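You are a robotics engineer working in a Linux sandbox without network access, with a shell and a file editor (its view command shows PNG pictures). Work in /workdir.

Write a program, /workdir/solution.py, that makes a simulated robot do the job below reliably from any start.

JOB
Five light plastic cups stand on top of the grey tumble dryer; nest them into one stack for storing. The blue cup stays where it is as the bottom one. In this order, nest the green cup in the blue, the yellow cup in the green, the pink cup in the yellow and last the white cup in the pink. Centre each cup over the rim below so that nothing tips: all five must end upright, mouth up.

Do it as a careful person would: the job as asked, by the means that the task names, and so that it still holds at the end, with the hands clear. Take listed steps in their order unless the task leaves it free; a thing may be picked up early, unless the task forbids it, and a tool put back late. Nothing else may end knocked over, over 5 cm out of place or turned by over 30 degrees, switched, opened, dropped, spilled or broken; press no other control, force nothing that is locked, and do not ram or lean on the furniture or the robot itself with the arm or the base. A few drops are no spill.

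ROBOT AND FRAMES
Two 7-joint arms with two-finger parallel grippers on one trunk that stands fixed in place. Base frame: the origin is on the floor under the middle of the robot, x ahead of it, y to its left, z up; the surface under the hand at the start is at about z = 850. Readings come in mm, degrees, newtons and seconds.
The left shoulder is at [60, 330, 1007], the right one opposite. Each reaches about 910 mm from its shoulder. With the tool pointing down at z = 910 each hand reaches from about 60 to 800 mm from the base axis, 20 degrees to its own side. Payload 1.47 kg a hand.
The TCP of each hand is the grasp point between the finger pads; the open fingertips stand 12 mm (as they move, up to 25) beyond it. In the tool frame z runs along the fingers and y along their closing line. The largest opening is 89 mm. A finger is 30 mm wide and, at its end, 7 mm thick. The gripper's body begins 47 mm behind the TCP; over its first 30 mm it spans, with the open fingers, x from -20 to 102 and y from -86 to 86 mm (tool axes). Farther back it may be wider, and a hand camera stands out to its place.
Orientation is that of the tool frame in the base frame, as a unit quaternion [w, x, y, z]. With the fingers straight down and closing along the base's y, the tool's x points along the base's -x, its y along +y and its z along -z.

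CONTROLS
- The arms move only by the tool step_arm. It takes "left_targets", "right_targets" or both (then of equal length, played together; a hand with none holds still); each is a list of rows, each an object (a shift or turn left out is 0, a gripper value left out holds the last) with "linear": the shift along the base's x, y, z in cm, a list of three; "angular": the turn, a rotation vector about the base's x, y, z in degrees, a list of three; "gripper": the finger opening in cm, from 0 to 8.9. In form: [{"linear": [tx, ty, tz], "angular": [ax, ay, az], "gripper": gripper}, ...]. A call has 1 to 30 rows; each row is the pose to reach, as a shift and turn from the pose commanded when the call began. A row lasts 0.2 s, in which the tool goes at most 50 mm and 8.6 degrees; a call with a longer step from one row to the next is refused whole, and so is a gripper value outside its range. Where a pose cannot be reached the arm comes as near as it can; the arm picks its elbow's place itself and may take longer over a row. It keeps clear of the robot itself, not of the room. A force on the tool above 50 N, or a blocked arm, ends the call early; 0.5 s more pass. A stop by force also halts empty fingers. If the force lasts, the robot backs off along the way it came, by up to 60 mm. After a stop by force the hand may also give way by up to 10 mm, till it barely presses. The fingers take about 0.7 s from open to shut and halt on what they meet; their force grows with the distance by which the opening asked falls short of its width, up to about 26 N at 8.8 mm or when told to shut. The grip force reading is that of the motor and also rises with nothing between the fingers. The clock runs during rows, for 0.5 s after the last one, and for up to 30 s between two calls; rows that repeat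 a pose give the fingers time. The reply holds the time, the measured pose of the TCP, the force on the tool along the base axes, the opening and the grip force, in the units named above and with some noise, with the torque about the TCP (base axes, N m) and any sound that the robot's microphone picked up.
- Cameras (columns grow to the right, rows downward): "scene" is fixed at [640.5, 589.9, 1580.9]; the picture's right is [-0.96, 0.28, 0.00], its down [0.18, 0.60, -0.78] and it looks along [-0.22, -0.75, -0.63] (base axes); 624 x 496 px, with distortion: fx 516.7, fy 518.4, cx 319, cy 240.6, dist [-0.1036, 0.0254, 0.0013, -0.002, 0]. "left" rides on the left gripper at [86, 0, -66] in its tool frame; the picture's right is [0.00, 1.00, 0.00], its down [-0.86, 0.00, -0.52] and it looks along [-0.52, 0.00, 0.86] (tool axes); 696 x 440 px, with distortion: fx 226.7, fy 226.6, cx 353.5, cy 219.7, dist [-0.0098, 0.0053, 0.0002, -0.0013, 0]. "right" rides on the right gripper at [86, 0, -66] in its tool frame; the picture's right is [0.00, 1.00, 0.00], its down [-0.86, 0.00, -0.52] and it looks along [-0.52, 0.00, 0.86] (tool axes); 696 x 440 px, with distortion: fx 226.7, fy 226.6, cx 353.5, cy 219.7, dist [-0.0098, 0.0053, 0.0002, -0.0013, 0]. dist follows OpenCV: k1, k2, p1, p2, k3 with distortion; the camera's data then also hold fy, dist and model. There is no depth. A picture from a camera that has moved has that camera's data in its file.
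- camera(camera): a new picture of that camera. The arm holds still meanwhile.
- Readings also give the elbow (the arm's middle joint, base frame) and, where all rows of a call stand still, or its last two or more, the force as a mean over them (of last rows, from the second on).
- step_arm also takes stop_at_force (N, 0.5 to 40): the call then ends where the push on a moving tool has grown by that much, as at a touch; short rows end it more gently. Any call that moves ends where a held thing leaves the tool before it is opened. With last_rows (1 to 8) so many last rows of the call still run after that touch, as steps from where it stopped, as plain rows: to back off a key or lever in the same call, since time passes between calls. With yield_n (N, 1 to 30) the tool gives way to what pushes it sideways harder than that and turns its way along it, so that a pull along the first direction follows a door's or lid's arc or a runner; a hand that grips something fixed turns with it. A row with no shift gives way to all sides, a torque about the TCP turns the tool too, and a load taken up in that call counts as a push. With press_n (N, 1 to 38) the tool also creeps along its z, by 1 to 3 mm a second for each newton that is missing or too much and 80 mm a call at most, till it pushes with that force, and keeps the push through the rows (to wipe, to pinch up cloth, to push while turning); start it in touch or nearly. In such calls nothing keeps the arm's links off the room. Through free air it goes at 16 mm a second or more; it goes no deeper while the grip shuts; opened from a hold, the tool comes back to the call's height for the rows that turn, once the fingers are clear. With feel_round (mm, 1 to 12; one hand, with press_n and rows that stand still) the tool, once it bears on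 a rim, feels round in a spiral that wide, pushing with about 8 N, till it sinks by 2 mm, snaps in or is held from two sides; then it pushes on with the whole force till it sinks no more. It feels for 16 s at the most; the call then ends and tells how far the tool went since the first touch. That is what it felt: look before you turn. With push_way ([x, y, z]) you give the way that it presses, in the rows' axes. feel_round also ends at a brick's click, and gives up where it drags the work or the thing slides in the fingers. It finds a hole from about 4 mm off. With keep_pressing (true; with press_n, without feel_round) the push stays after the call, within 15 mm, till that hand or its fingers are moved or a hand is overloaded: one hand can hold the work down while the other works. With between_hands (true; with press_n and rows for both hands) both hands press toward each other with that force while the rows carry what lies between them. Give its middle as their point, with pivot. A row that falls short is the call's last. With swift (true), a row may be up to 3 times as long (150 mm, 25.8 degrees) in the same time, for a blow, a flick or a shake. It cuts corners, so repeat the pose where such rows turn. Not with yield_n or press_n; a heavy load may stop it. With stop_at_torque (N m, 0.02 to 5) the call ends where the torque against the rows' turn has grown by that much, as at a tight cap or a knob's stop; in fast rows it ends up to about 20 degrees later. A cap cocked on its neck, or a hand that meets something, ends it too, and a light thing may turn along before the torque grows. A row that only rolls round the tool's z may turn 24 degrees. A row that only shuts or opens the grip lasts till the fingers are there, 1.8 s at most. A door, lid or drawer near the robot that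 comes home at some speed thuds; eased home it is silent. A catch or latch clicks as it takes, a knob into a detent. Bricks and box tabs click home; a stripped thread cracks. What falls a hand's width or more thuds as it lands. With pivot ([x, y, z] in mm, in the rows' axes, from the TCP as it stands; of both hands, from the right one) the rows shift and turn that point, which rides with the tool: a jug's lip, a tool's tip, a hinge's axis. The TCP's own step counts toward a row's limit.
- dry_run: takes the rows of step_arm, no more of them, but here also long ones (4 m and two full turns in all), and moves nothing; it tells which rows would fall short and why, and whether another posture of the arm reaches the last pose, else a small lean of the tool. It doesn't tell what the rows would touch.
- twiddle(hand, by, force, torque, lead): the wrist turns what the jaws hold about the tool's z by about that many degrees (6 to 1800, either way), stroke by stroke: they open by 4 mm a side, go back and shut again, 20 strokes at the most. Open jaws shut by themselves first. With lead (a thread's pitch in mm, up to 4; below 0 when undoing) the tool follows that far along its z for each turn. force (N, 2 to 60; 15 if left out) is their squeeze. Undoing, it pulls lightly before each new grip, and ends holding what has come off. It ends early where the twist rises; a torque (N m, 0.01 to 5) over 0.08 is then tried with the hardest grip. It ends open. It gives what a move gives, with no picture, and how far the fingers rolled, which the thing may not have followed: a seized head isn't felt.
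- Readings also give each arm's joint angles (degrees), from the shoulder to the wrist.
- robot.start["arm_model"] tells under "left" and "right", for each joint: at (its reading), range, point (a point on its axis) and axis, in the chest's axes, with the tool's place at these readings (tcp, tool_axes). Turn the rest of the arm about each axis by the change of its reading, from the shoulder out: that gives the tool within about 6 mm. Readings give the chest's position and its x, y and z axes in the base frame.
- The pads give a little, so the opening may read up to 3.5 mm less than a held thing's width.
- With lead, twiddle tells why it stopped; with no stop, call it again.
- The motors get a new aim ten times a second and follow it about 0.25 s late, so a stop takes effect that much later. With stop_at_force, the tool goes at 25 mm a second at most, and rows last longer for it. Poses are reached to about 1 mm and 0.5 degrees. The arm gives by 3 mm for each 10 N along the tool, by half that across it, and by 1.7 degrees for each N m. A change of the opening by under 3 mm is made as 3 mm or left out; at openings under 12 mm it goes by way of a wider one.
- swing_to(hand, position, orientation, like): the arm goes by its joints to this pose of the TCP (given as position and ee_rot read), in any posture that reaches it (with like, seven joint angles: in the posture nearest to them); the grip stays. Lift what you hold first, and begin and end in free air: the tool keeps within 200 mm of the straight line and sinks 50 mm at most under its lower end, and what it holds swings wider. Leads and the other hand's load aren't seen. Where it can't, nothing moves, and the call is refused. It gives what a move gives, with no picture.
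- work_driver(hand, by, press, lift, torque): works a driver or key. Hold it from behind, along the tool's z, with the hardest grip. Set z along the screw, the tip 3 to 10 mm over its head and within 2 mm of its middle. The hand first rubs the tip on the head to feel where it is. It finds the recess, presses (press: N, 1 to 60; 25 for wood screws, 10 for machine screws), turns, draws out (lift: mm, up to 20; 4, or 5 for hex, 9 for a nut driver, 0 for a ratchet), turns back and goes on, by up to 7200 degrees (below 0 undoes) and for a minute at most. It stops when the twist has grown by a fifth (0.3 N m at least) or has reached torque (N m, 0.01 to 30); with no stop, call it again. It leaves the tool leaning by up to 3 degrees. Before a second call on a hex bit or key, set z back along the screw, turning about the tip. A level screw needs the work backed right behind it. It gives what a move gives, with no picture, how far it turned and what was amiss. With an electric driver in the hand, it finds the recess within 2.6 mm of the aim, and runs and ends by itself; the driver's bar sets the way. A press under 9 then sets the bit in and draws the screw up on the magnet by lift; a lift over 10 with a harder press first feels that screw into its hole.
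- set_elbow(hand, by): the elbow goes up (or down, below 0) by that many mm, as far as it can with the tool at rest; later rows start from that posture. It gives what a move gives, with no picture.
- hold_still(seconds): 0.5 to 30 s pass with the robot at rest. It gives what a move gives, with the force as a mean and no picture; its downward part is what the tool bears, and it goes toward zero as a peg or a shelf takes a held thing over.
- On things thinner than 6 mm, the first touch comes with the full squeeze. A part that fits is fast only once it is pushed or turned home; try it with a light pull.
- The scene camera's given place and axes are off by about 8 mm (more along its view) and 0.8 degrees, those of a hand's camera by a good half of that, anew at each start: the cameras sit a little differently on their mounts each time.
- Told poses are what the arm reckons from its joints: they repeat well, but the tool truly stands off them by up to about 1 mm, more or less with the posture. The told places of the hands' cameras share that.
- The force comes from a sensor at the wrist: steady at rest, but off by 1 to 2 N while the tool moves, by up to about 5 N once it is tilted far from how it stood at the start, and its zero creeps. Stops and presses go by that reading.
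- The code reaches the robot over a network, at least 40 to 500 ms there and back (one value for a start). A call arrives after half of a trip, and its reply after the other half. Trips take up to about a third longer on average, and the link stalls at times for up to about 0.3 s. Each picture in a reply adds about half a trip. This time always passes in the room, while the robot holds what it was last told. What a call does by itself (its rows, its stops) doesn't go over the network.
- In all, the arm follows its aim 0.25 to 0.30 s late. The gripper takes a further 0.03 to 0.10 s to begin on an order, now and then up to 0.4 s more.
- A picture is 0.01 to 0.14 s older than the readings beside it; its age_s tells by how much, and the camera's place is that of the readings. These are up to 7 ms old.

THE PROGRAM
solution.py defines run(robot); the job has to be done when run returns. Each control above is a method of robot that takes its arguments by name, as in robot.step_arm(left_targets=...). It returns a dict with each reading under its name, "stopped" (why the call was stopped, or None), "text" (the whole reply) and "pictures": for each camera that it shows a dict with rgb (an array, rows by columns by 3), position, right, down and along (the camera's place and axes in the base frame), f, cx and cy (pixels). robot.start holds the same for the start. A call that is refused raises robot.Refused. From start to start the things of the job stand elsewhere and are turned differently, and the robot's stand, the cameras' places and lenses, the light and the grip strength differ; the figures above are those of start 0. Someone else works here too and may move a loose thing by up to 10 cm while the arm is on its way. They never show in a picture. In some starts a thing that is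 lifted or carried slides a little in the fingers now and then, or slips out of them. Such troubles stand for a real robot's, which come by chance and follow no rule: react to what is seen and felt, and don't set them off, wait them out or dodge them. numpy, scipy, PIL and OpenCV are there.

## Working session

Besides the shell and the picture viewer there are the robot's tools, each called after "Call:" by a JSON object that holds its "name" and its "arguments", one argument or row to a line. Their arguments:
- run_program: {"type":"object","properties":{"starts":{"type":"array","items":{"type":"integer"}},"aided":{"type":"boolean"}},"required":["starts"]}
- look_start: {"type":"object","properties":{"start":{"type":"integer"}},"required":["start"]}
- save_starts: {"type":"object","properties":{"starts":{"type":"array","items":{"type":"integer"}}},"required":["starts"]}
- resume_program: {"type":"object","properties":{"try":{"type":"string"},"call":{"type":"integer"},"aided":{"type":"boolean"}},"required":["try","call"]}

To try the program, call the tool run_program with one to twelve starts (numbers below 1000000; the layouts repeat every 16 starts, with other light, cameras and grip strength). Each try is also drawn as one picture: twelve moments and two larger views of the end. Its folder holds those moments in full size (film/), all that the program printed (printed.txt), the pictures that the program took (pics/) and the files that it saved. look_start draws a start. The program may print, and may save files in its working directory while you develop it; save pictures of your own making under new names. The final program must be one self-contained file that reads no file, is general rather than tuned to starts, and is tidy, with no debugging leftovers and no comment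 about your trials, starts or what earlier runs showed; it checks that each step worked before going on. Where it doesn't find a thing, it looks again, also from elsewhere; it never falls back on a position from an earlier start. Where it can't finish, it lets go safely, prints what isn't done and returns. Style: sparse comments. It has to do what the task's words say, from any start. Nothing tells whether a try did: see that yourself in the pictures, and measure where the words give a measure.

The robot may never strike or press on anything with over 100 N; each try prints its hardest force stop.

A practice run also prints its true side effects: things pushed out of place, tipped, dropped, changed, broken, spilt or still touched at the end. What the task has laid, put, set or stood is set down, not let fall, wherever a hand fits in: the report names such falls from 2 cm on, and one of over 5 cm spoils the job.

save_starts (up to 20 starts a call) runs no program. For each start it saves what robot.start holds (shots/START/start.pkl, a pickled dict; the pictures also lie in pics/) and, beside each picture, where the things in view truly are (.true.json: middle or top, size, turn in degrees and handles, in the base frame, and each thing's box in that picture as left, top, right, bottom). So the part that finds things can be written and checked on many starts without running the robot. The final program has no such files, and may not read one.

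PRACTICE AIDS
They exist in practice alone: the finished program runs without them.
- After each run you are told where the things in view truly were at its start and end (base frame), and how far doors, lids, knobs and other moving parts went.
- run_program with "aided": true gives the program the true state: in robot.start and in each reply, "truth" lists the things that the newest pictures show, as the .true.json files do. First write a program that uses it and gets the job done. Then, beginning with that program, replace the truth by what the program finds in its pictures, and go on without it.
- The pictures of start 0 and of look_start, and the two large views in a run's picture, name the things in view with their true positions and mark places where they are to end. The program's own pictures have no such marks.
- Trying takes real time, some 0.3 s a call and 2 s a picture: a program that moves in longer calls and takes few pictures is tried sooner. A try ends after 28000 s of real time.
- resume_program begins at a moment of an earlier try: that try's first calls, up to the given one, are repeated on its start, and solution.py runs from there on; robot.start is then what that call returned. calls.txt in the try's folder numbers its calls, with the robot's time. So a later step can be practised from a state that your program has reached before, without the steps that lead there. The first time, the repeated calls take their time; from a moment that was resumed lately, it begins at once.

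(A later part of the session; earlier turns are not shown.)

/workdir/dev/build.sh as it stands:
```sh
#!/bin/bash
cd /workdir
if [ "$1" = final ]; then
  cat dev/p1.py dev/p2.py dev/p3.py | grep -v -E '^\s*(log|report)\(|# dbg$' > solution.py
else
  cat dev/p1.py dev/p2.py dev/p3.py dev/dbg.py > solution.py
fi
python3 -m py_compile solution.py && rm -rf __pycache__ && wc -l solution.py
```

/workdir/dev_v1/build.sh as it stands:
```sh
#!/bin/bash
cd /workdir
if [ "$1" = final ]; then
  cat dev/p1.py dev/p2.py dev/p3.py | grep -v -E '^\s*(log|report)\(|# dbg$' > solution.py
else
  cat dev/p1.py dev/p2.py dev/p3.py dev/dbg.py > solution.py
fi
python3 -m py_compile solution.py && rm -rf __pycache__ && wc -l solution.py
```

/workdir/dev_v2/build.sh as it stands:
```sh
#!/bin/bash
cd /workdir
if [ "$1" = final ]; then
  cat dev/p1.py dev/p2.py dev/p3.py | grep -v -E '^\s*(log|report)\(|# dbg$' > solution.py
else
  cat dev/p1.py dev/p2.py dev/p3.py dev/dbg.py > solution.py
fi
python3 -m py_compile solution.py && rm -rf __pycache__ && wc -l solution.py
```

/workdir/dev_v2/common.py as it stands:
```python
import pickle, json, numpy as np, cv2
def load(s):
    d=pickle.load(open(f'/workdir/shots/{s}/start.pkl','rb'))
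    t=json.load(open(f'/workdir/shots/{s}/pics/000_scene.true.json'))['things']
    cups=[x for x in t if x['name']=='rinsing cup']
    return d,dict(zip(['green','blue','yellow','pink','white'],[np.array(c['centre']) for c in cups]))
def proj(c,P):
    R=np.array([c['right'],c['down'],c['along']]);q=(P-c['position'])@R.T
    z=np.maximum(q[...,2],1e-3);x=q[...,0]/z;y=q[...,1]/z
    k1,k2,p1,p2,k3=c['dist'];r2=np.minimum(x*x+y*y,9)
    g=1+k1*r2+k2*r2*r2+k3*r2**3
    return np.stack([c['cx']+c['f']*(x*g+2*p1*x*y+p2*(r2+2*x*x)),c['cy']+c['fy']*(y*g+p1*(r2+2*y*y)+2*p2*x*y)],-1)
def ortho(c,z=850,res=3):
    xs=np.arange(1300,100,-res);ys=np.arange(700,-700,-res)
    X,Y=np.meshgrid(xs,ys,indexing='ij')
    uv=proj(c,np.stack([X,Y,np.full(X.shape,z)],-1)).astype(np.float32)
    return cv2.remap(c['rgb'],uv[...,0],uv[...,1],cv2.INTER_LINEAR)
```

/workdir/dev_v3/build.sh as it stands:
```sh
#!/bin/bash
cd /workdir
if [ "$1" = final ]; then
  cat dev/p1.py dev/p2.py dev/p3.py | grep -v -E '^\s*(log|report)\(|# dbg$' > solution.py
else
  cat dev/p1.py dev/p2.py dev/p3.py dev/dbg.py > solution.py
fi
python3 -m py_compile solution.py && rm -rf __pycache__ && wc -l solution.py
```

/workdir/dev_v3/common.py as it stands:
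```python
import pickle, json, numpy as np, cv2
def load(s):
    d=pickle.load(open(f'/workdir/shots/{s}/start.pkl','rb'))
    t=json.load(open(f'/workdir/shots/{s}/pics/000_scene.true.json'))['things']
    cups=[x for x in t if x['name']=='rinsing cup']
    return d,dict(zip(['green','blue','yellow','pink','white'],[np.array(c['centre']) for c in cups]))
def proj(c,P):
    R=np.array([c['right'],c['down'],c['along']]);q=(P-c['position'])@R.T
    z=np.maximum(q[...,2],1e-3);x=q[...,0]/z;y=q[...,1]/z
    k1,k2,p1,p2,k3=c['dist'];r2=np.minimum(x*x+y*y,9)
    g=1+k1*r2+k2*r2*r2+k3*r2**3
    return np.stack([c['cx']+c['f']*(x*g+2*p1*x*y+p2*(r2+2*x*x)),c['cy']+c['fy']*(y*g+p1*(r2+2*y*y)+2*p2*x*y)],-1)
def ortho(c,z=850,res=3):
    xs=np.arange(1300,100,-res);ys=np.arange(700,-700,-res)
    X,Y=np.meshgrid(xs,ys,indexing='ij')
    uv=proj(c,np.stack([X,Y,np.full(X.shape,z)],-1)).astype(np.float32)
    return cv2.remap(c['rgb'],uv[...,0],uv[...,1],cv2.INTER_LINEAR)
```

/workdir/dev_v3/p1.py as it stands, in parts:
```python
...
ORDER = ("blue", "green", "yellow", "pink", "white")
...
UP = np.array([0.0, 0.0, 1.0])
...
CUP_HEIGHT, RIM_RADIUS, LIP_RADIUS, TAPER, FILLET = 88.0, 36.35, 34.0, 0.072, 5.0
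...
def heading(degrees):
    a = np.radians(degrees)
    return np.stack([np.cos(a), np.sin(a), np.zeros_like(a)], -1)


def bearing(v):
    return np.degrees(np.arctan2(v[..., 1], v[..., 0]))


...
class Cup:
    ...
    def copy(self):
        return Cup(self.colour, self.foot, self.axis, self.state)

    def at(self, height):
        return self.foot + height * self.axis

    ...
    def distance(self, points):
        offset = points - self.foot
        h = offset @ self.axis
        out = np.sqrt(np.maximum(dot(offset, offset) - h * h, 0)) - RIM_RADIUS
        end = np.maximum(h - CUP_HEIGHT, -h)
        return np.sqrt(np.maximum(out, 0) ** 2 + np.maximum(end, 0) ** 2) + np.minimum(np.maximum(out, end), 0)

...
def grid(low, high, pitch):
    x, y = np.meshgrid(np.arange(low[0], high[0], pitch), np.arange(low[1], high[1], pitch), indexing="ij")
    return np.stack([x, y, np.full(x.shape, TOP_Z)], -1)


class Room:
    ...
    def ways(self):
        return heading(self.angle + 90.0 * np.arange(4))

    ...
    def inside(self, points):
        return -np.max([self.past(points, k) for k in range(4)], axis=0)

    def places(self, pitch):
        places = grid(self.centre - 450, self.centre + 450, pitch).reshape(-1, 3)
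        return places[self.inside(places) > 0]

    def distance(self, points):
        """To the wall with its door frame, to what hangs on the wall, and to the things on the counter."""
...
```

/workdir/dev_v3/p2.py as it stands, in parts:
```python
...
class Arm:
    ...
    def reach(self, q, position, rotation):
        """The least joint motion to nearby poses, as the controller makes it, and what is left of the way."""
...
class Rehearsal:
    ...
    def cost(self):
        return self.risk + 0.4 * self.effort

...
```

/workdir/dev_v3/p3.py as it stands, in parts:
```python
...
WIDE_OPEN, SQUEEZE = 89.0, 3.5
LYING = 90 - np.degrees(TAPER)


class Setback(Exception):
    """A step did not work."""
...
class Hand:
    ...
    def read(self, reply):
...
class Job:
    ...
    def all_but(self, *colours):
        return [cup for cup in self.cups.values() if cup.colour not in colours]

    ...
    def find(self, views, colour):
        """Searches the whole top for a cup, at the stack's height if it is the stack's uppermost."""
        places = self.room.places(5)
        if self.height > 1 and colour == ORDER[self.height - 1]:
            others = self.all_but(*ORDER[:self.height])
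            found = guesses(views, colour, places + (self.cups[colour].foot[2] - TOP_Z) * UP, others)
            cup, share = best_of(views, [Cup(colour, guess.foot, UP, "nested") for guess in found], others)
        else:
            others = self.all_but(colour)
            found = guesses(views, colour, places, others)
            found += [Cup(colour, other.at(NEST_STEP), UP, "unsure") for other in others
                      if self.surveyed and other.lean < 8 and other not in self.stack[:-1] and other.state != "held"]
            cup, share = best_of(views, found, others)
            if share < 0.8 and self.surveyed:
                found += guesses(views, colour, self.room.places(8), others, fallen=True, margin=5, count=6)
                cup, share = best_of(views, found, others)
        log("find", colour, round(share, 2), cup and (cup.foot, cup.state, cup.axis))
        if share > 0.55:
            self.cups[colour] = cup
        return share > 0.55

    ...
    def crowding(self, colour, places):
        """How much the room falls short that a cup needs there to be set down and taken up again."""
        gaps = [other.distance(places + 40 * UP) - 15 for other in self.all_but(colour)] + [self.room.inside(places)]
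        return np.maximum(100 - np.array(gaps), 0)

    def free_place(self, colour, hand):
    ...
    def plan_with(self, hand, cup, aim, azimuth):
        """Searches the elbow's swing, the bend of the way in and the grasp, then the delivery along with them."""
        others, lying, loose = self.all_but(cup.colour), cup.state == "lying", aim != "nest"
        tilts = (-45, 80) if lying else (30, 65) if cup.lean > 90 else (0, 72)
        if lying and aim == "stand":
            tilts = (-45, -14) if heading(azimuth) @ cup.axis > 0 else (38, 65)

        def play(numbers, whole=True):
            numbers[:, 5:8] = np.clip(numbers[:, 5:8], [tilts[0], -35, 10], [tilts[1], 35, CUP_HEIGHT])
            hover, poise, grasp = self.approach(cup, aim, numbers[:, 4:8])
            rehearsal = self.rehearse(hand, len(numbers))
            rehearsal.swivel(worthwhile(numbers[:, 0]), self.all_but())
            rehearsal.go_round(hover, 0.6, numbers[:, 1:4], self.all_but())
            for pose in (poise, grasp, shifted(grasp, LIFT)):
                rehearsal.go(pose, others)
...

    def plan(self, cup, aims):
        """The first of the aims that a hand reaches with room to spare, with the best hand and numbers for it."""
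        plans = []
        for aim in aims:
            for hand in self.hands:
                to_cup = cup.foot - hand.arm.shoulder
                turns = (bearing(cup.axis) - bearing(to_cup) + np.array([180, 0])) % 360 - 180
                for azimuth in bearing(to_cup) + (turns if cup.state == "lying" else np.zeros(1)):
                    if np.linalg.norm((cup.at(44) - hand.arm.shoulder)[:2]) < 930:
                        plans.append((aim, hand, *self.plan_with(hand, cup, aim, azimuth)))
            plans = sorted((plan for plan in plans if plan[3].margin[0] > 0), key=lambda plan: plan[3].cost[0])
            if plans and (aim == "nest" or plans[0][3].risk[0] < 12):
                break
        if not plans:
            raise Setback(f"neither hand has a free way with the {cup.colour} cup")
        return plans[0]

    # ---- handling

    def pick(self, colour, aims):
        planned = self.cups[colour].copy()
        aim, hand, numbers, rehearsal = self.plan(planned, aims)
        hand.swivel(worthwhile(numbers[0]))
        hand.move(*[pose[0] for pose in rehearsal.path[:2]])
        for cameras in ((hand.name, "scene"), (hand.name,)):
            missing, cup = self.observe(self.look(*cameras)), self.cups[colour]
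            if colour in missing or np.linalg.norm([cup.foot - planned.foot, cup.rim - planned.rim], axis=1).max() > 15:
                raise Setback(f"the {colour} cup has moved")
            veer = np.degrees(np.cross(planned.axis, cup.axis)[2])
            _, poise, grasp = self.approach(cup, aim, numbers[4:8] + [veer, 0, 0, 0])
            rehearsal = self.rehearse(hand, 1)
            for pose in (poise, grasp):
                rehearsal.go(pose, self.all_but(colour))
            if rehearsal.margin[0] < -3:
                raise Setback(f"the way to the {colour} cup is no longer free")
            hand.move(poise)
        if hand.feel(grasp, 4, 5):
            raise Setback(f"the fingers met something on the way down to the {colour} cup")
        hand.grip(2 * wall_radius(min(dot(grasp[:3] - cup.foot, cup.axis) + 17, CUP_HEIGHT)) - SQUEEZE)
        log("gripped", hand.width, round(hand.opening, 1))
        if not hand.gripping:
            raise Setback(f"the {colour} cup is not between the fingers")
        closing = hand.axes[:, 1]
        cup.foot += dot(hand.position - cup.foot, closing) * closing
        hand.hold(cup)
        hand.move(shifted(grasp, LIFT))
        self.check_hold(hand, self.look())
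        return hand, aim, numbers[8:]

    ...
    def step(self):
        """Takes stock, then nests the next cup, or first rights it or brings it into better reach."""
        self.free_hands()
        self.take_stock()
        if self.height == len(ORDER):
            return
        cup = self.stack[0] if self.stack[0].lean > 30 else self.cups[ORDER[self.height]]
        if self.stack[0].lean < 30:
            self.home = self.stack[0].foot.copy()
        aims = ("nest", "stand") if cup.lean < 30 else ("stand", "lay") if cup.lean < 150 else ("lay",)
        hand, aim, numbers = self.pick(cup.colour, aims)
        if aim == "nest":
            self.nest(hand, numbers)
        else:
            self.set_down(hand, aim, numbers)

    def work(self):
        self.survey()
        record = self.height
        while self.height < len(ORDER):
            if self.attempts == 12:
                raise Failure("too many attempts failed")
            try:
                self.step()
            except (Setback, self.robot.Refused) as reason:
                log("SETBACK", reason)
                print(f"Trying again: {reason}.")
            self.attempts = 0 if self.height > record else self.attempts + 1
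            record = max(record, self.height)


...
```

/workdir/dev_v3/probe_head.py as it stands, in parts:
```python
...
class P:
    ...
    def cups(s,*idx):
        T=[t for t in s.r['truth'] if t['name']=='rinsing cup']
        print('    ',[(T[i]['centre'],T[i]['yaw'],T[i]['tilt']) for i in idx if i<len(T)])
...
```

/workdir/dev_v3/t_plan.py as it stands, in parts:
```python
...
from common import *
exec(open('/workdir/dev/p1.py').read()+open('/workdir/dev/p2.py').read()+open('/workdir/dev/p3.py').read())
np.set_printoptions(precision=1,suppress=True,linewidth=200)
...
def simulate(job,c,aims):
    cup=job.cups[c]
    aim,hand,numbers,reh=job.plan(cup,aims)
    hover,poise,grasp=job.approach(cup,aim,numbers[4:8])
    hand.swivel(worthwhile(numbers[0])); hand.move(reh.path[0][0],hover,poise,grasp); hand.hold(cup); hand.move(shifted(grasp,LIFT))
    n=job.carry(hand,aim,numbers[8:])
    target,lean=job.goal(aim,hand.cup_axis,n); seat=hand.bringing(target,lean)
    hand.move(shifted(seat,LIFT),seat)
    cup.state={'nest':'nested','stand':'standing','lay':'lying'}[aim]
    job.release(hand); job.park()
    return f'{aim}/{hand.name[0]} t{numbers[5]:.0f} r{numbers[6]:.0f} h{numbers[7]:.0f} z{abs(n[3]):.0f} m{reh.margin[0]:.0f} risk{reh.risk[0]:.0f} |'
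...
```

View /workdir/start0/pics/000_scene.png

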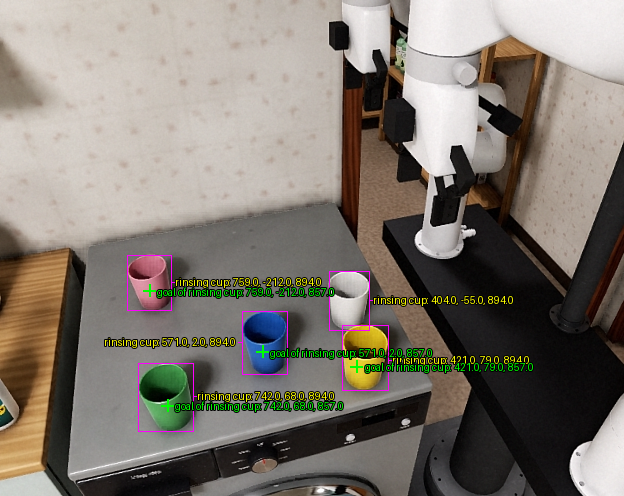

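```bash
cd /workdir && python3 - <<'E'
import re
p=open('dev/p3.py').read()
def sub(a,b):
    global p
    assert p.count(a)==1,(a,p.count(a))
    p=p.replace(a,b)
sub('''    def plan(self, cup, aims):
        """The first of the aims that a hand reaches with room to spare, with the best hand and numbers for it."""
        plans = []
        for aim in aims:
            for hand in self.hands:
                to_cup = cup.foot - hand.arm.shoulder
                turns = (bearing(cup.axis) - bearing(to_cup) + np.array([180, 0])) % 360 - 180
                for azimuth in bearing(to_cup) + (turns if cup.state == "lying" else np.zeros(1)):
                    if np.linalg.norm((cup.at(44) - hand.arm.shoulder)[:2]) < 930:
                        plans.append((aim, hand, *self.plan_with(hand, cup, aim, azimuth)))
            plans = sorted((plan for plan in plans if plan[3].margin[0] > 0), key=lambda plan: plan[3].cost[0])
            if plans and (aim == "nest" or plans[0][3].risk[0] < 12):
                break
        if not plans:
            raise Setback(f"neither hand has a free way with the {cup.colour} cup")
        return plans[0]
''','''    def plan(self, cup):
        """The best aim, hand and numbers for a cup: to nest it, or else first to stand or lay it in better reach."""
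        aims = ("nest", "stand") if cup.lean < 30 else ("nest", "stand", "lay") if cup.lean < 150 else ("lay",)
        best, least = None, np.inf
        for detours, aim in enumerate(aims[1:] if cup.colour == ORDER[0] and len(aims) > 1 else aims):
            for hand in self.hands:
                to_cup = cup.foot - hand.arm.shoulder
                if np.linalg.norm((cup.at(44) - hand.arm.shoulder)[:2]) > 930:
                    continue
                turns = (bearing(cup.axis) - bearing(to_cup) + np.array([180, 0])) % 360 - 180
                for turned in turns[:1 if aim == "nest" else 2] if cup.state == "lying" else (0,):
                    numbers, rehearsal = self.plan_with(hand, cup, aim, bearing(to_cup) + turned)
                    if rehearsal.margin[0] > 0 and rehearsal.cost[0] + DETOUR * detours < least:
                        best, least = (aim, hand, numbers, rehearsal), rehearsal.cost[0] + DETOUR * detours
            if least < DETOUR * (detours + 1):
                break
        if not best:
            raise Setback(f"neither hand has a free way with the {cup.colour} cup")
        return best
''')
sub('''        if lying and aim == "stand":
            tilts = (-45, -14) if heading(azimuth) @ cup.axis > 0 else (38, 65)
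''','''        if lying and aim != "lay":
            tilts = (-45, -14 if loose else 15) if heading(azimuth) @ cup.axis > 0 else (38, 65)
''')
sub('''    def pick(self, colour, aims):
        planned = self.cups[colour].copy()
        aim, hand, numbers, rehearsal = self.plan(planned, aims)
''','''    def pick(self, colour):
        planned = self.cups[colour].copy()
        aim, hand, numbers, rehearsal = self.plan(planned)
''')
sub('''        aims = ("nest", "stand") if cup.lean < 30 else ("stand", "lay") if cup.lean < 150 else ("lay",)
        hand, aim, numbers = self.pick(cup.colour, aims)
''','''        hand, aim, numbers = self.pick(cup.colour)
''')
sub('''LYING = 90 - np.degrees(TAPER)
''','''LYING = 90 - np.degrees(TAPER)
DETOUR = 30.0  # the cost of having to take a cup up once more
''')
sub('''        gaps = [other.distance(places + 40 * UP) - 15 for other in self.all_but(colour)] + [self.room.inside(places)]
        return np.maximum(100 - np.array(gaps), 0)
''','''        gaps = [other.distance(places + 40 * UP) for other in self.all_but(colour)] + [self.room.inside(places) - 25]
        return np.maximum(115 - np.array(gaps), 0) * (colour != ORDER[0])
''')
sub("if self.attempts == 12:","if self.attempts == 25:")
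sub('''        places = self.room.places(5)
        if self.height > 1''','''        places = self.room.places(5)
        if self.height > 1''')
sub("self.room.places(8), others, fallen=True","self.room.places(8, 120), others, fallen=True")
open('dev/p3.py','w').write(p)
p=open('dev/p1.py').read()
sub('''    def places(self, pitch):
        places = grid(self.centre - 450, self.centre + 450, pitch).reshape(-1, 3)
        return places[self.inside(places) > 0]
''','''    def places(self, pitch, onto_counter=0):
        places = grid(self.centre - 550, self.centre + 550, pitch).reshape(-1, 3)
        return places[np.maximum(self.inside(places), self.inside(places - onto_counter * self.ways[self.counter])) > 0]
''')
open('dev/p1.py','w').write(p)
p=open('dev/t_plan.py').read()
p=p.replace("job.plan(cup,aims)","job.plan(cup)")
open('dev/t_plan.py','w').write(p)
E
export OMP_NUM_THREADS=1
(timeout 560 python3 dev/t_plan.py lie 0 1 2 3 4 5 6 7 8 9 10 11 > /tmp/a.txt 2>&1 &) ; timeout 560 python3 dev/t_plan.py lie 12 13 14 15 16 17 18 19 20 21 22 23 > /tmp/b.txt 2>&1; sleep 5; cat /tmp/a.txt /tmp/b.txt
```

```text
0 white [443. -43.] 293 nest/r t-8 r3 h74 z25 m26 risk3 | 6
1 yellow [716. -93.] 112 lay/r t-1 r8 h27 z8 m22 risk4 | nest/r t-16 r1 h74 z19 m34 risk1 | 42
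2 white [ 619. -169.] 216 nest/r t-17 r1 h74 z39 m33 risk2 | 6
3 white [ 563. -164.] 34 nest/r t-2 r1 h74 z43 m31 risk2 | 5
4 pink [ 780. -150.] 219 nest/r t-20 r3 h74 z109 m18 risk5 | 4
5 pink [ 695. -259.] 19 nest/r t3 r-4 h74 z122 m12 risk11 | 7
6 yellow [ 561. -142.] 355 nest/r t-3 r1 h74 z32 m32 risk1 | 5
7 white [ 638. -215.] 108 nest/r t-2 r-1 h74 z41 m31 risk2 | 5
8 pink [745.  65.] 313 nest/l t15 r-3 h74 z4 m4 risk25 | 11
9 yellow [436. -41.] 258 nest/r t-1 r1 h74 z18 m27 risk1 | 5
12 pink [762.  82.] 126 nest/l t-33 r-1 h74 z19 m29 risk2 | 4
13 white [ 813. -242.] 28 nest/r t15 r-7 h74 z42 m4 risk22 | 6
14 green [693. 113.] 233 nest/l t6 r8 h74 z59 m17 risk8 | 7
15 white [ 632. -155.] 206 nest/r t-8 r1 h74 z27 m29 risk3 | 5
16 pink [ 769. -147.] 224 nest/r t-16 r-4 h74 z21 m17 risk16 | 5
17 pink [729. 158.] 77 nest/l t10 r-6 h74 z59 m12 risk13 | 12
18 white [589. -80.] 349 nest/r t-6 r3 h74 z54 m27 risk3 | 8
19 pink [751.  41.] 112 nest/l t-35 r1 h74 z17 m22 risk5 | 8
20 white [ 487. -168.] 109 nest/r t-5 r-6 h74 z51 m27 risk4 | 5
21 yellow [437. -21.] 227 nest/l t-5 r2 h74 z34 m28 risk1 | 5
22 white [893. -59.] 165 nest/r t-37 r-20 h74 z34 m0 risk27 | 20
23 green [568. 155.] 235 nest/l t8 r0 h74 z43 m22 risk3 | 8
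```

```bash
cd /workdir && cat /tmp/a.txt | tail -2; python3 - <<'E'
p=open('dev/p3.py').read()
def sub(a,b):
    global p
    assert p.count(a)==1,(a,p.count(a))
    p=p.replace(a,b)
a=p.index('    def plan(self, cup):'); b=p.index('    # ---- handling')
p=p[:a]+'''    def plan(self, cup):
        """The best aim, hand and numbers for a cup: to nest it, or else first to stand or lay it in better reach."""
        able = {"nest": cup.lean < 150 and cup.colour != ORDER[0], "stand": cup.lean < 150, "lay": cup.lean > 30}
        best, least = None, np.inf
        for aim in filter(able.get, DETOUR):
            if least < DETOUR[aim] or (best and cup.lean < 30):
                break
            for hand in self.hands:
                to_cup = cup.foot - hand.arm.shoulder
                if np.linalg.norm((cup.at(44) - hand.arm.shoulder)[:2]) > 930:
                    continue
                turns = (bearing(cup.axis) - bearing(to_cup) + np.array([180, 0])) % 360 - 180
                for turned in turns[:1 if aim == "nest" else 2] if cup.state == "lying" else (0,):
                    numbers, rehearsal = self.plan_with(hand, cup, aim, bearing(to_cup) + turned)
                    if rehearsal.margin[0] > 0 and rehearsal.cost[0] + DETOUR[aim] < least:
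                        best, least = (aim, hand, numbers, rehearsal), rehearsal.cost[0] + DETOUR[aim]
        if not best:
            raise Setback(f"neither hand has a free way with the {cup.colour} cup")
        return best

'''+p[b:]
sub('DETOUR = 30.0  # the cost of having to take a cup up once more','DETOUR = {"nest": 0, "stand": 12, "lay": 40}  # the cost of having to take a cup up again')
open('dev/p3.py','w').write(p)
E
export OMP_NUM_THREADS=1
(timeout 560 python3 dev/t_plan.py v lie 8 13 22 1 > /tmp/a.txt 2>&1 &) ; timeout 560 python3 dev/t_plan.py v lie 5 10 11 16 17 > /tmp/b.txt 2>&1; sleep 25; cat /tmp/a.txt /tmp/b.txt | cut -c1-220
```

```text
9 yellow [436. -41.] 258 nest/r t-1 r1 h74 z18 m27 risk1 | 5
10 white [ 712. -213.] 185 nest/r t-36 r5 h74 z32 m20 risk4 | 12
plan pink left nest [ -0. -12.4 -14.8 -10.3 -46.8 15. -2.8 74. -99.6 22.3 1.2 19.8 629. -5. ] [24.6] [ 49. 24. 4. 328. 306. 9. 47. 34.] [7.5]
plan pink right nest [ -0.1 -22.8 -25.6 -2.8 -46.8 -4.6 23.1 74. 59.9 148.8 -46. 90.2 629. -5. ] [91.1] [ 39. 0. 5. 295. 308. 1. 38. 29.] [11.2]
plan pink left stand [ -0.3 -3.1 16.3 -1.1 -46.8 -14. 34. 74. -34.7 0. 0. 0. 479.2 39.5] [52553.5] [ 139. 10. -79. 177. 281. -3. 28. -658.] [4.5]
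plan pink left stand [ -0.2 12.7 24.8 -33.3 133.2 38. -34.3 74. -34.7 0. 0. 0. 479.2 39.5] [324705.6] [ 173. 78. -60. 144. 186. 2. 12. -2051.] [6.5]
plan pink right stand [ -0.6 -20. -25. -55.4 -46.8 -14. 25.8 74. -6.4 158. -195.1 195.5 466.7 -12.5] [160.2] [ 24. -6. 5. 171. 299. -3. 28. 26.] [11.8]
plan pink right stand [ 0.4 -95.6 -3.3 -35.9 133.2 38. -34.5 74. 41.3 0. 0. 0. 464.2 24.5] [5757.8] [ 17. -10. -22. 308. 308. -3. 25. -246.] [6.2]
carry nest [-99.5 7.3 4.4 4.6 629. -5. ] [17.1] [ 49. 50. 4. 327. 316. 61. 52. 32.]
8 pink [745.  65.] 313 nest/l t15 r-3 h74 z5 m4 risk25 | 19
plan white right nest [ 0. -12.5 -5.9 -11.6 27.8 15. -7.5 74. 86.2 18.7 -2.6 42.8 747. -87. ] [22.3] [205. 16. 4. 422. 308. 16. 47. 33.] [7.6]
plan white right stand [ -0.1 11.8 -87.9 -98. 27.8 -14.5 -34. 74. 15.1 0. 0. 0. 628.2 -176.8] [124002.2] [ 245. 19. -39. 344. 304. 6. 45. -1084.] [4.2]
plan white right stand [ 0.8 -72.8 18.2 -74. -152.2 38. 33.6 74. 15.1 0. 0. 0. 628.2 -176.8] [494554.1] [ 180. 105. -35. 195. 221. 4. 32. -2500.] [6.6]
carry nest [ 83.3 18.2 -4.7 -42.5 747. -87. ] [17.5] [224. 58. 4. 433. 335. 43. 58. 33.]
13 white [ 813. -242.] 28 nest/r t15 r-8 h74 z43 m4 risk22 | 7
plan white left nest [ 0.2 -19.4 -0.4 -69.2 -194.6 -45. 27.8 74. -18.8 0. 0. 0. 736. 100. ] [3129.7] [ 28. -11. -64. 297. 265. -3. -6. -25.] [7.1]
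plan white right nest [ 0.2 -100.5 4. -122.1 165.4 -36.8 -19.7 74. 33.6 -106.4 -37.1 39.5 736. 100. ] [27.4] [165. 0. 41. 206. 307. 11. 38. 36.] [10.9]
plan white left stand [ -0.2 -89.2 22.3 -37.8 -194.6 -44.9 23. 74. -17.6 0. 0. 0. 608.1 155.9] [4849.7] [ 45. -2. -67. 277. 253. -3. -9. -180.] [9.]
plan white left stand [ 1. -1.3 -51.2 37.1 -14.6 64.5 6. 74. -115.8 -140.7 -86. -8.6 619.4 14.3] [117.5] [ 80. 15. 22. 173. 296. 1. 22. -6.] [11.5]
plan white right stand [ -0.1 -112.2 23.7 -93. 165.4 -43.5 -14.9 74. 90.6 -83.5 -24.3 -38.8 644.4 -22.6] [14.8] [169. 7. 60. 256. 280. 16. 47. 38.] [8.5]
plan white right stand [ -1.1 48.8 -40.4 -10.9 -14.6 61. 4.1 74. 126.8 -37. -90.6 16.3 641.8 -136.2] [6.3] [147. 21. 37. 274. 307. 23. 47. 23.] [11.]
carry stand [ 125.3 -103.5 -44.5 -26.9 645.1 -60.3] [2.6] [154. 42. 66. 219. 294. 27. 61. 24.]
plan white left nest [ 0.1 -21.8 13.7 -15.5 -43.8 37.6 0. 74. -12.7 -38.1 56.1 3.8 736. 100. ] [3.1] [ 62. 46. 30. 235. 311. 40. 48. 40.] [5.7]
plan white right nest [ 0.6 -2. -3.4 -9.9 21.8 56.5 0. 74. 37.3 4.2 6.9 0.8 736. 100. ] [3.2] [172. 46. 43. 170. 302. 24. 39. 38.] [5.4]
carry nest [ 37.3 4.2 6.9 0.8 736. 100. ] [2.1] [173. 45. 44. 182. 353. 24. 43. 38.]
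22 white [893. -59.] 165 stand/r t61 r4 h74 z27 m21 risk6 | nest/r t56 r0 h74 z1 m24 risk3 | 25
plan pink left nest [ -0.9 16.1 16.4 -59.7 19.4 14.9 -30. 74. -39.3 0. 0. 0. 550. -71. ] [1786.4] [ 129. -19. -38. 142. 305. -3. 27. -111.] [5.7]
plan pink right nest [ 0.5 -110.5 143.8 -73.1 19.4 3.6 -2.4 74. 42. -63.5 28.2 141.4 550. -71. ] [6.5] [ 35. 34. 26. 249. 192. 20. 19. 28.] [13.2]
carry nest [ 42. -63.5 28.2 141.4 550. -71. ] [4.1] [ 36. 67. 26. 301. 192. 91. 19. 32.]
5 pink [ 695. -259.] 19 nest/r t4 r-2 h74 z141 m19 risk6 | 9
plan white left nest [ -0.7 -33.4 35.3 -155.3 -175.4 -41.7 12.5 74. -30.5 -151.8 25.8 30.5 715. -35. ] [11.4] [142. 11. 32. 83. 307. 19. 47. 39.] [11.2]
plan white right nest [ 0.5 -155.4 198.7 -167.4 184.6 -36.4 5.3 74. 21.8 -65. -30.8 51.9 715. -35. ] [4.7] [ 42. 22. 43. 150. 283. 84. 21. 34.] [13.1]
carry nest [ 21.8 -65. -30.8 51.9 715. -35. ] [2.2] [ 48. 53. 44. 267. 332. 84. 36. 34.]
10 white [ 712. -213.] 185 nest/r t-36 r5 h74 z52 m21 risk5 | 9
plan green left nest [ -0.8 -34.2 61.5 -59.6 53.3 0.5 -20.3 74. 3.7 164.6 106.9 -96.1 654. -86. ] [17.2] [152. 5. 27. 106. 316. 16. 35. 39.] [10.3]
plan green right nest [ -1. 17.1 97.9 -69.2 53.3 10.2 -19.9 74. 0.8 48.8 110.8 162.6 654. -86. ] [53.8] [ 39. 1. 5. 191. 254. 13. 16. 4.] [12.8]
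plan green left stand [ -0.5 -87.2 22.2 -44.5 53.3 -14. -21.8 74. 7.6 76.8 83.6 173.2 455.9 -67.3] [35.6] [136. 0. 19. 78. 316. 5. 35. 39.] [9.9]
plan green left stand [ -0.1 -20. 2.3 -76.4 -126.7 38. 34.4 74. -42. 0. 0. 0. 440.8 -12.6] [277.3] [146. -21. 76. 340. 316. -3. 26. 18.] [5.2]
plan green right stand [ -1.1 15.4 -120. -3.5 53.3 -14.3 -35. 74. 34.5 0. 0. 0. 455.8 -57.6] [81348.5] [ -8. 21. -9. 163. 295. 1. 39. -847.] [5.7]
plan green right stand [ -1.1 -81.2 -14.9 -31.8 -126.7 38.5 35. 74. 34.5 0. 0. 0. 455.8 -57.6] [239263.8] [ 33. 21. -63. 60. 216. -3. 16. -1696.] [7.5]
carry nest [ 3.7 164.6 106.9 -96.1 654. -86. ] [2.7] [169. 58. 27. 106. 351. 24. 34. 39.]
11 green [751. -16.] 53 nest/l t1 r-20 h74 z96 m5 risk17 | 18
plan pink left nest [ -0.4 -53.2 28.9 6.2 -136.3 -24.1 32.9 74. -32.7 0. 0. 0. 571. 2. ] [286.7] [177. -17. -12. 154. 295. -3. 27. 16.] [6.]
plan pink right nest [ -0.8 -46.7 16.9 -191.1 -136.3 -20.5 -4.7 74. 20.4 -11. -87.4 -58.7 571. 2. ] [14.6] [ 30. 26. 43. 200. 268. 27. 34. 29.] [15.3]
plan pink left stand [ -0.8 -45.6 -20.1 -36.1 -136.3 -25.6 33.1 74. -46.6 0. 0. 0. 505.5 -141. ] [286.7] [175. -18. -13. 144. 304. -3. 28. 17.] [6.2]
plan pink left stand [ -0.4 -26.5 -11.9 61.9 43.7 38. -34.1 74. -46.6 0. 0. 0. 505.5 -141. ] [874.5] [187. -24. 15. 92. 304. -3. 29. -54.] [7.1]
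plan pink right stand [ 0.1 -105.5 -16.7 -52. -136.3 -16. -3.1 74. 34.2 -92.2 -41.1 -38.1 591. -167.1] [17.7] [ 31. 30. 73. 174. 213. 17. 28. 36.] [13.5]
plan pink right stand [ 1. -58.8 119.7 -65.8 43.7 61.6 -7.3 74. 55.8 -118.3 -11.6 53.1 473.3 -197.2] [14.] [ 33. 20. 34. 176. 223. 111. 29. 40.] [8.4]
carry nest [ 20.4 -11. -87.4 -58.7 571. 2. ] [4.8] [ 30. 54. 43. 200. 286. 26. 35. 28.]
16 pink [ 769. -147.] 224 nest/r t-21 r-5 h74 z59 m26 risk15 | 10
plan pink left nest [ -1. -49.3 -17.3 -13.9 77.4 9.5 -6.2 74. 23.1 7.9 115.6 28.8 684. 3. ] [13.3] [ 41. 24. 12. 91. 307. 23. 45. 39.] [9.1]
plan pink right nest [ -0.3 64.3 -51.4 -43.2 77.4 15. -21.3 74. 0.8 -13.1 53.8 -112.8 684. 3. ] [146.7] [ 68. -5. 4. 181. 263. -3. 29. 24.] [10.7]
plan pink left stand [ -1.6 21.2 -27.9 20.3 77.4 -14.4 -26.9 74. -19.4 0. 0. 0. 625.4 131. ] [887.7] [-24. -7. 119. 367. 288. 11. 46. 24.] [7.1]
plan pink left stand [ 0.1 -82. -36.7 -53.6 -102.6 38. 20.5 74. -19.4 0. 0. 0. 625.4 131. ] [4943.7] [-104. -1. 111. 391. 307. 63. 32. -14.] [5.2]
plan pink right stand [ -0.4 61.2 -33.9 -124.3 77.4 -14.1 -33.3 74. 18.7 0. 0. 0. 625.4 -139. ] [119880.6] [ 49. 36. 75. 89. 309. -2. 33. -1146.] [4.7]
plan pink right stand [ -0.2 12.8 -101.2 -13.1 -102.6 38.4 35. 74. 18.7 0. 0. 0. 625.4 -139. ] [376207.] [ 64. 36. 30. 39. 240. -2. 19. -2072.] [6.6]
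carry nest [ 23.6 10. 119.1 -30.3 684. 3. ] [11.2] [ 60. 52. 12. 89. 336. 53. 45. 39.]
17 pink [729. 158.] 77 nest/l t10 r-6 h74 z30 m12 risk13 | 14
```

```bash
cd /workdir && export OMP_NUM_THREADS=1
(timeout 560 python3 dev/t_plan.py inv 0 1 2 3 4 5 6 7 8 9 > /tmp/a.txt 2>&1 &) ; timeout 560 python3 dev/t_plan.py job 16 17 18 19 20 21 22 23 24 25 26 27 28 29 30 31 > /tmp/b.txt 2>&1; sleep 15; cat /tmp/a.txt /tmp/b.txt | cut -c1-260
```

```text
0 white [443. -43.] 293 lay/r t55 r0 h31 z5 m17 risk4 | nest/r t-3 r0 h74 z43 m31 risk2 | 19
1 yellow [716. -93.] 112 lay/r t59 r0 h55 z4 m26 risk12 | nest/r t-5 r6 h74 z39 m29 risk3 | 21
2 white [ 619. -169.] 216 lay/r t52 r0 h36 z80 m11 risk16 | nest/r t-2 r0 h74 z23 m31 risk2 | 18
3 white [ 563. -164.] 34 lay/r t55 r0 h33 z5 m16 risk4 | nest/r t-1 r-2 h74 z35 m30 risk2 | 18
4 pink [ 780. -150.] 219 lay/l t65 r0 h33 z8 m7 risk45 | nest/l t-9 r2 h74 z29 m33 risk2 | 20
5 pink [ 695. -259.] 19 lay/r t57 r0 h11 z106 m17 risk23 | nest/l t-4 r3 h74 z23 m32 risk2 | 20
6 yellow [ 561. -142.] 355 lay/r t53 r0 h22 z1 m13 risk6 | nest/r t-6 r1 h74 z15 m31 risk1 | 19
7 white [ 638. -215.] 108 lay/r t56 r0 h15 z15 m10 risk8 | nest/r t-3 r-0 h74 z33 m32 risk2 | 14
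8 pink [745.  65.] 313 lay/l t59 r0 h74 z2 m27 risk1 | nest/l t-3 r1 h74 z14 m24 risk2 | 18
9 yellow [436. -41.] 258 lay/l t58 r0 h24 z1 m24 risk2 | nest/r t-4 r1 h74 z14 m29 risk1 | 17
16 moved yellow [513.9  91.7 850. ] nest/l t23 r0 h74 z96 m34 risk2 | nest/l t25 r0 h74 z4 m30 risk2 | nest/r t55 r0 h74 z3 m33 risk4 | nest/r t21 r0 h74 z109 m25 risk3 | 17
17 moved pink [718.6 133.1 850. ] nest/r t54 r0 h74 z14 m23 risk5 | nest/r t22 r0 h74 z4 m28 risk2 | nest/l t44 r0 h74 z2 m34 risk2 | nest/r t36 r0 h74 z17 m25 risk3 | 16
18 moved white [ 604.  -230.7  850. ] nest/l t13 r0 h74 z6 m31 risk1 | nest/r t24 r0 h74 z19 m29 risk1 | nest/r t32 r0 h74 z10 m32 risk2 | nest/r t21 r0 h74 z61 m24 risk4 | 17
19 moved yellow [428.3   8.2 850. ] nest/l t18 r0 h74 z1 m32 risk1 | nest/r t20 r0 h74 z4 m30 risk1 | nest/l t51 r0 h74 z3 m27 risk2 | nest/r t34 r0 h74 z11 m29 risk3 | 22
20 moved white [ 451.6 -146.4  850. ] nest/l t13 r0 h74 z58 m31 risk1 | nest/l t23 r0 h74 z30 m30 risk1 | nest/r t35 r0 h74 z3 m31 risk2 | nest/r t19 r0 h74 z55 m26 risk3 | 16
21 moved green [730.7  21.2 850. ] nest/l t27 r0 h74 z2 m30 risk1 | nest/l t17 r0 h74 z49 m31 risk1 | nest/r t47 r0 h74 z10 m26 risk6 | nest/r t26 r0 h74 z52 m26 risk3 | 16
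22 moved pink [935.3 202.8 850. ] nest/l t19 r0 h74 z6 m34 risk1 | nest/l t31 r0 h74 z0 m32 risk2 | nest/l t66 r0 h74 z237 m9 risk41 | nest/r t55 r0 h74 z7 m29 risk3 | 24
23 moved blue [560.4 -10.8 850. ] nest/l t14 r0 h74 z15 m32 risk1 | nest/l t25 r0 h74 z40 m30 risk2 | nest/l t30 r0 h74 z10 m31 risk2 | nest/r t27 r0 h74 z19 m29 risk3 | 20
24 moved green [614.6 291.  850. ] nest/l t15 r0 h74 z2 m32 risk1 | nest/l t24 r0 h74 z4 m30 risk1 | nest/r t65 r0 h74 z3 m22 risk8 | nest/l t32 r0 h74 z28 m30 risk3 | 19
25 moved yellow [549.8  20.1 850. ] nest/l t35 r0 h74 z9 m32 risk1 | nest/l t25 r0 h74 z29 m31 risk1 | nest/r t38 r0 h74 z6 m31 risk2 | nest/r t29 r0 h74 z9 m30 risk3 | 18
26 moved white [ 699.2 -143.9  850. ] nest/l t32 r0 h74 z6 m31 risk1 | nest/l t33 r0 h74 z26 m32 risk1 | nest/r t56 r0 h74 z100 m17 risk11 | nest/r t37 r0 h74 z16 m30 risk3 | 15
27 moved blue [632.1 -34.4 850. ] nest/l t42 r0 h74 z20 m36 risk2 | nest/r t30 r0 h74 z6 m33 risk2 | nest/r t67 r0 h74 z2 m24 risk7 | nest/r t37 r0 h74 z1 m23 risk3 | 17
28 moved pink [890.2  19.6 850. ] nest/l t14 r0 h74 z7 m31 risk1 | nest/r t19 r0 h74 z3 m32 risk1 | nest/l t68 r0 h74 z1 m11 risk13 | nest/r t27 r0 h74 z33 m28 risk3 | 21
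29 moved white [ 746.1 -264.   850. ] nest/r t28 r0 h74 z7 m32 risk1 | nest/l t43 r0 h74 z4 m28 risk2 | nest/l t57 r0 h74 z1 m31 risk3 | nest/r t40 r0 h74 z3 m32 risk3 | 22
30 moved blue [580.7   8.5 850. ] nest/l t20 r0 h74 z33 m29 risk2 | nest/r t22 r0 h74 z30 m31 risk1 | nest/r t36 r0 h74 z78 m33 risk3 | nest/r t29 r0 h74 z27 m29 risk3 | 16
31 moved yellow [572.2 -10.5 850. ] nest/l t24 r0 h74 z1 m33 risk1 | nest/l t30 r0 h74 z46 m32 risk1 | nest/r t46 r0 h74 z4 m26 risk2 | nest/r t32 r0 h74 z11 m29 risk3 | 18
```

```bash
cd /workdir && dev/build.sh && (echo "SEED = 0"; cat dev/inj_drop.py) >> solution.py && python3 -m py_compile solution.py
```

```text
1350 solution.py
```

Call:
{"name": "run_program", "arguments": {
  "starts": [3,4,10,13,2,7],
  "aided": true
}}

```text
start 3: the program ran to its end; ended at 533 s after 310 calls; force stops 0; side effects: none; picture: runs/022_start3/film.png
truly, at the start (base frame, mm): rinsing cup middle [699.0, 295.0, 894.0], turned -107.0 degrees; rinsing cup middle [631.0, 17.0, 894.0], turned -50.0 degrees; rinsing cup middle [492.0, 24.0, 894.0], turned 136.0 degrees; rinsing cup middle [828.0, 15.0, 894.0], turned -136.0 degrees; rinsing cup middle [531.0, -107.0, 894.0], turned -41.0 degrees
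truly, at the end (base frame, mm): rinsing cup middle [632.0, 19.0, 946.0], turned -120.0 degrees; rinsing cup middle [631.0, 19.0, 894.0], turned -49.0 degrees; rinsing cup middle [632.0, 19.0, 997.0], turned 53.0 degrees; rinsing cup middle [632.0, 19.0, 1049.0], turned -119.0 degrees; rinsing cup middle [632.0, 19.0, 1101.0], turned -21.0 degrees
truly, parts that move: tumble dryer program dial turns from 0 (shut) to 315 (open) degrees: -0 at the start, -0 to -0 on the way, -0 at the end; tumble dryer water tank slides from 0 (shut) to 200 (open) mm: 0 at the start, 0 to 0 on the way, 0 at the end; spray bottle trigger turns from 0 (shut) to 20 (open) degrees: -0 at the start, -0 to -0 on the way, -0 at the end; tumble dryer power button slides from 0 (shut) to 2 (open) mm: -0 at the start, -0 to -0 on the way, -0 at the end; refill pump slides from 0 (shut) to 30 (open) mm: -0 at the start, -0 to -0 on the way, -0 at the end
Trying again: the left hand was stopped: injected drop.
Trying again: the right hand was stopped: injected drop.
Trying again: the left hand was stopped: injected drop.
Trying again: the right hand was stopped: injected drop.
The five cups are nested.

start 4: the program ran to its end; ended at 731 s after 348 calls; force stops 0; side effects: none; picture: runs/022_start4/film.png
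truly, at the start (base frame, mm): rinsing cup middle [642.0, 111.0, 894.0], turned 71.0 degrees; rinsing cup middle [556.0, -12.0, 894.0], turned 171.0 degrees; rinsing cup middle [496.0, 121.0, 894.0], turned 164.0 degrees; rinsing cup middle [804.0, -180.0, 894.0], turned -57.0 degrees; rinsing cup middle [506.0, -160.0, 894.0], turned 47.0 degrees
truly, at the end (base frame, mm): rinsing cup middle [554.0, -42.0, 947.0], turned 48.0 degrees; rinsing cup middle [554.0, -42.0, 894.0], turned 164.0 degrees; rinsing cup middle [554.0, -42.0, 999.0], turned 133.0 degrees; rinsing cup middle [554.0, -42.0, 1050.0], turned 24.0 degrees; rinsing cup middle [554.0, -42.0, 1104.0], turned 138.0 degrees
truly, parts that move: tumble dryer power button slides from 0 (shut) to 2 (open) mm: -0 at the start, -0 to -0 on the way, -0 at the end; tumble dryer start button slides from 0 (shut) to 2 (open) mm: -0 at the start, -0 to -0 on the way, -0 at the end; tumble dryer program dial turns from 0 (shut) to 315 (open) degrees: -0 at the start, -0 to -0 on the way, -0 at the end; tumble dryer water tank slides from 0 (shut) to 200 (open) mm: 0 at the start, 0 to 0 on the way, 0 at the end; spray bottle trigger turns from 0 (shut) to 20 (open) degrees: -0 at the start, -0 to -0 on the way, -0 at the end
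Trying again: the left hand was stopped: injected drop.
Trying again: the left hand was stopped: stopped in row 13 (left hand): the held thing left the tool; the commanded pose is now the measured one.
Trying again: the left hand was stopped: injected drop.
Trying again: the yellow cup has slid too far in the fingers.
Trying again: the right hand was stopped: injected drop.
Trying again: the right hand was stopped: injected drop.
The five cups are nested.

start 10: the program ran to its end; ended at 622 s after 337 calls; force stops 0; side effects: none; picture: runs/022_start10/film.png
truly, at the start (base frame, mm): rinsing cup middle [778.0, 88.0, 894.0], turned -104.0 degrees; rinsing cup middle [715.0, -35.0, 894.0], turned -45.0 degrees; rinsing cup middle [597.0, 36.0, 894.0], turned 136.0 degrees; rinsing cup middle [905.0, -109.0, 894.0], turned 163.0 degrees; rinsing cup middle [694.0, -197.0, 894.0], turned -162.0 degrees
truly, at the end (base frame, mm): rinsing cup middle [715.0, -36.0, 945.0], turned -70.0 degrees; rinsing cup middle [715.0, -35.0, 894.0], turned -44.0 degrees; rinsing cup middle [715.0, -36.0, 997.0], turned 41.0 degrees; rinsing cup middle [716.0, -36.0, 1049.0], turned 134.0 degrees; rinsing cup middle [716.0, -36.0, 1103.0], turned -90.0 degrees
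truly, parts that move: tumble dryer power button slides from 0 (shut) to 2 (open) mm: -0 at the start, -0 to -0 on the way, -0 at the end; tumble dryer start button slides from 0 (shut) to 2 (open) mm: -0 at the start, -0 to -0 on the way, -0 at the end; tumble dryer program dial turns from 0 (shut) to 315 (open) degrees: -0 at the start, -0 to -0 on the way, -0 at the end; tumble dryer water tank slides from 0 (shut) to 200 (open) mm: 0 at the start, 0 to 0 on the way, 0 at the end; spray bottle trigger turns from 0 (shut) to 20 (open) degrees: -0 at the start, -0 to -0 on the way, -0 at the end; refill pump slides from 0 (shut) to 30 (open) mm: -0 at the start, -0 to -0 on the way, -0 at the end
Trying again: the left hand was stopped: injected drop.
Trying again: the right hand was stopped: injected drop.
Trying again: the right hand was stopped: injected drop.
Trying again: the right hand was stopped: injected drop.
Trying again: the right hand was stopped: stopped in row 5 (right hand): the held thing left the tool; the commanded pose is now the measured one.
The five cups are nested.

start 13: the program ran to its end; ended at 660 s after 365 calls; force stops 0; side effects: none; picture: runs/022_start13/film.png
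truly, at the start (base frame, mm): rinsing cup middle [639.0, 49.0, 894.0], turned -48.0 degrees; rinsing cup middle [747.0, -87.0, 894.0], turned 109.0 degrees; rinsing cup middle [588.0, -214.0, 894.0], turned -167.0 degrees; rinsing cup middle [815.0, 125.0, 894.0], turned 27.0 degrees; rinsing cup middle [822.0, -261.0, 894.0], turned -58.0 degrees; spray bottle trigger middle [650.0, 336.0, 1075.0], turned to -0.0 degrees (shut 0.0, open 20.0); spray bottle middle [650.0, 300.0, 985.0], turned -90.0 degrees
truly, at the end (base frame, mm): rinsing cup middle [734.0, -90.0, 946.0], turned 11.0 degrees; rinsing cup middle [735.0, -90.0, 894.0], turned 114.0 degrees; rinsing cup middle [734.0, -89.0, 997.0], turned -99.0 degrees; rinsing cup middle [734.0, -90.0, 1049.0], turned 4.0 degrees; rinsing cup middle [734.0, -90.0, 1103.0], turned -11.0 degrees; spray bottle trigger middle [650.0, 336.0, 1075.0], turned to -0.0 degrees (shut 0.0, open 20.0); spray bottle middle [650.0, 300.0, 985.0], turned -90.0 degrees
truly, parts that move: spray bottle trigger turns from 0 (shut) to 20 (open) degrees: -0 at the start, -0 to -0 on the way, -0 at the end; tumble dryer water tank slides from 0 (shut) to 200 (open) mm: 0 at the start, 0 to 0 on the way, 0 at the end; tumble dryer program dial turns from 0 (shut) to 315 (open) degrees: -0 at the start, -0 to -0 on the way, -0 at the end; refill pump slides from 0 (shut) to 30 (open) mm: -0 at the start, -0 to -0 on the way, -0 at the end
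Trying again: the right hand was stopped: injected drop.
Trying again: the right hand was stopped: injected drop.
Trying again: the right hand was stopped: stopped in row 11 (right hand): the held thing left the tool; the commanded pose is now the measured one.
Trying again: the left hand was stopped: stopped in row 9 (left hand): the held thing left the tool; the commanded pose is now the measured one.
Trying again: the right hand was stopped: injected drop.
Trying again: the right hand was stopped: injected drop.
Trying again: the white cup has slid too far in the fingers.
The five cups are nested.

start 2: the program ran to its end; ended at 717 s after 363 calls; force stops 0; side effects: cup was dropped, not set down; soap cup was dropped, not set down; picture: runs/022_start2/film.png
truly, at the start (base frame, mm): rinsing cup middle [681.0, 286.0, 894.0], turned 83.0 degrees; rinsing cup middle [538.0, 45.0, 894.0], turned -160.0 degrees; rinsing cup middle [354.0, -24.0, 894.0], turned -19.0 degrees; rinsing cup middle [678.0, -43.0, 894.0], turned -156.0 degrees; rinsing cup middle [617.0, -168.0, 894.0], turned 23.0 degrees
truly, at the end (base frame, mm): rinsing cup middle [537.0, 38.0, 947.0], turned -65.0 degrees; rinsing cup middle [537.0, 38.0, 894.0], turned -155.0 degrees; rinsing cup middle [537.0, 38.0, 998.0], turned -137.0 degrees; rinsing cup middle [537.0, 38.0, 1050.0], turned -4.0 degrees; rinsing cup middle [537.0, 38.0, 1102.0], turned 104.0 degrees
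truly, parts that move: tumble dryer program dial turns from 0 (shut) to 315 (open) degrees: -0 at the start, -0 to -0 on the way, -0 at the end; tumble dryer water tank slides from 0 (shut) to 200 (open) mm: 0 at the start, 0 to 0 on the way, 0 at the end; spray bottle trigger turns from 0 (shut) to 20 (open) degrees: -0 at the start, -0 to -0 on the way, -0 at the end
Trying again: the left hand was stopped: injected drop.
Trying again: the left hand was stopped: stopped in row 5 (left hand): the held thing left the tool; the commanded pose is now the measured one.
Trying again: the green cup has slid too far in the fingers.
Trying again: the right hand was stopped: injected drop.
Trying again: the right hand was stopped: injected drop.
Trying again: the right hand was stopped: injected drop.
Trying again: the white cup has slid too far in the fingers.
Trying again: the right hand was stopped: stopped in row 6 (right hand): the held thing left the tool; the commanded pose is now the measured one.
Trying again: the white cup has slid too far in the fingers.
The five cups are nested.

start 7: the program ran to its end; ended at 833 s after 416 calls; force stops 0; side effects: none; picture: runs/022_start7/film.png
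truly, at the start (base frame, mm): rinsing cup middle [530.0, 168.0, 894.0], turned -104.0 degrees; rinsing cup middle [596.0, 33.0, 894.0], turned 58.0 degrees; rinsing cup middle [443.0, 66.0, 894.0], turned 85.0 degrees; rinsing cup middle [785.0, 192.0, 894.0], turned -74.0 degrees; rinsing cup middle [651.0, -292.0, 894.0], turned 123.0 degrees; tumble dryer start button middle [296.0, -6.0, 760.0], slid to -0.0 (shut 0.0, open 2.0); tumble dryer power button middle [370.0, 68.0, 760.0], slid to -0.0 (shut 0.0, open 2.0)
truly, at the end (base frame, mm): rinsing cup middle [595.0, 34.0, 945.0], turned 132.0 degrees; rinsing cup middle [595.0, 34.0, 894.0], turned 59.0 degrees; rinsing cup middle [595.0, 34.0, 997.0], turned 140.0 degrees; rinsing cup middle [595.0, 34.0, 1048.0], turned -84.0 degrees; rinsing cup middle [595.0, 34.0, 1101.0], turned -24.0 degrees
truly, parts that move: tumble dryer start button slides from 0 (shut) to 2 (open) mm: -0 at the start, -0 to -0 on the way, -0 at the end; tumble dryer power button slides from 0 (shut) to 2 (open) mm: -0 at the start, -0 to -0 on the way, -0 at the end; tumble dryer program dial turns from 0 (shut) to 315 (open) degrees: -0 at the start, -0 to -0 on the way, -0 at the end; tumble dryer water tank slides from 0 (shut) to 200 (open) mm: 0 at the start, 0 to 0 on the way, 0 at the end; spray bottle trigger turns from 0 (shut) to 20 (open) degrees: -0 at the start, -0 to -0 on the way, -0 at the end; refill pump slides from 0 (shut) to 30 (open) mm: -0 at the start, -0 to -0 on the way, -0 at the end
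Trying again: the left hand was stopped: injected drop.
Trying again: the left hand was stopped: injected drop.
Trying again: the right hand was stopped: stopped in row 7 (right hand): the held thing left the tool; the commanded pose is now the measured one.
Trying again: the right hand was stopped: stopped in row 5 (right hand): the held thing left the tool; the commanded pose is now the measured one.
Trying again: the left hand was stopped: injected drop.
Trying again: the left hand was stopped: stopped in row 5 (left hand): the held thing left the tool; the commanded pose is now the measured one.
Trying again: the right hand was stopped: stopped in row 6 (right hand): the held thing left the tool; the commanded pose is now the measured one.
Trying again: the right hand was stopped: stopped in row 6 (right hand): the held thing left the tool; the commanded pose is now the measured one.
Trying again: the right hand was stopped: injected drop.
The five cups are nested.
```

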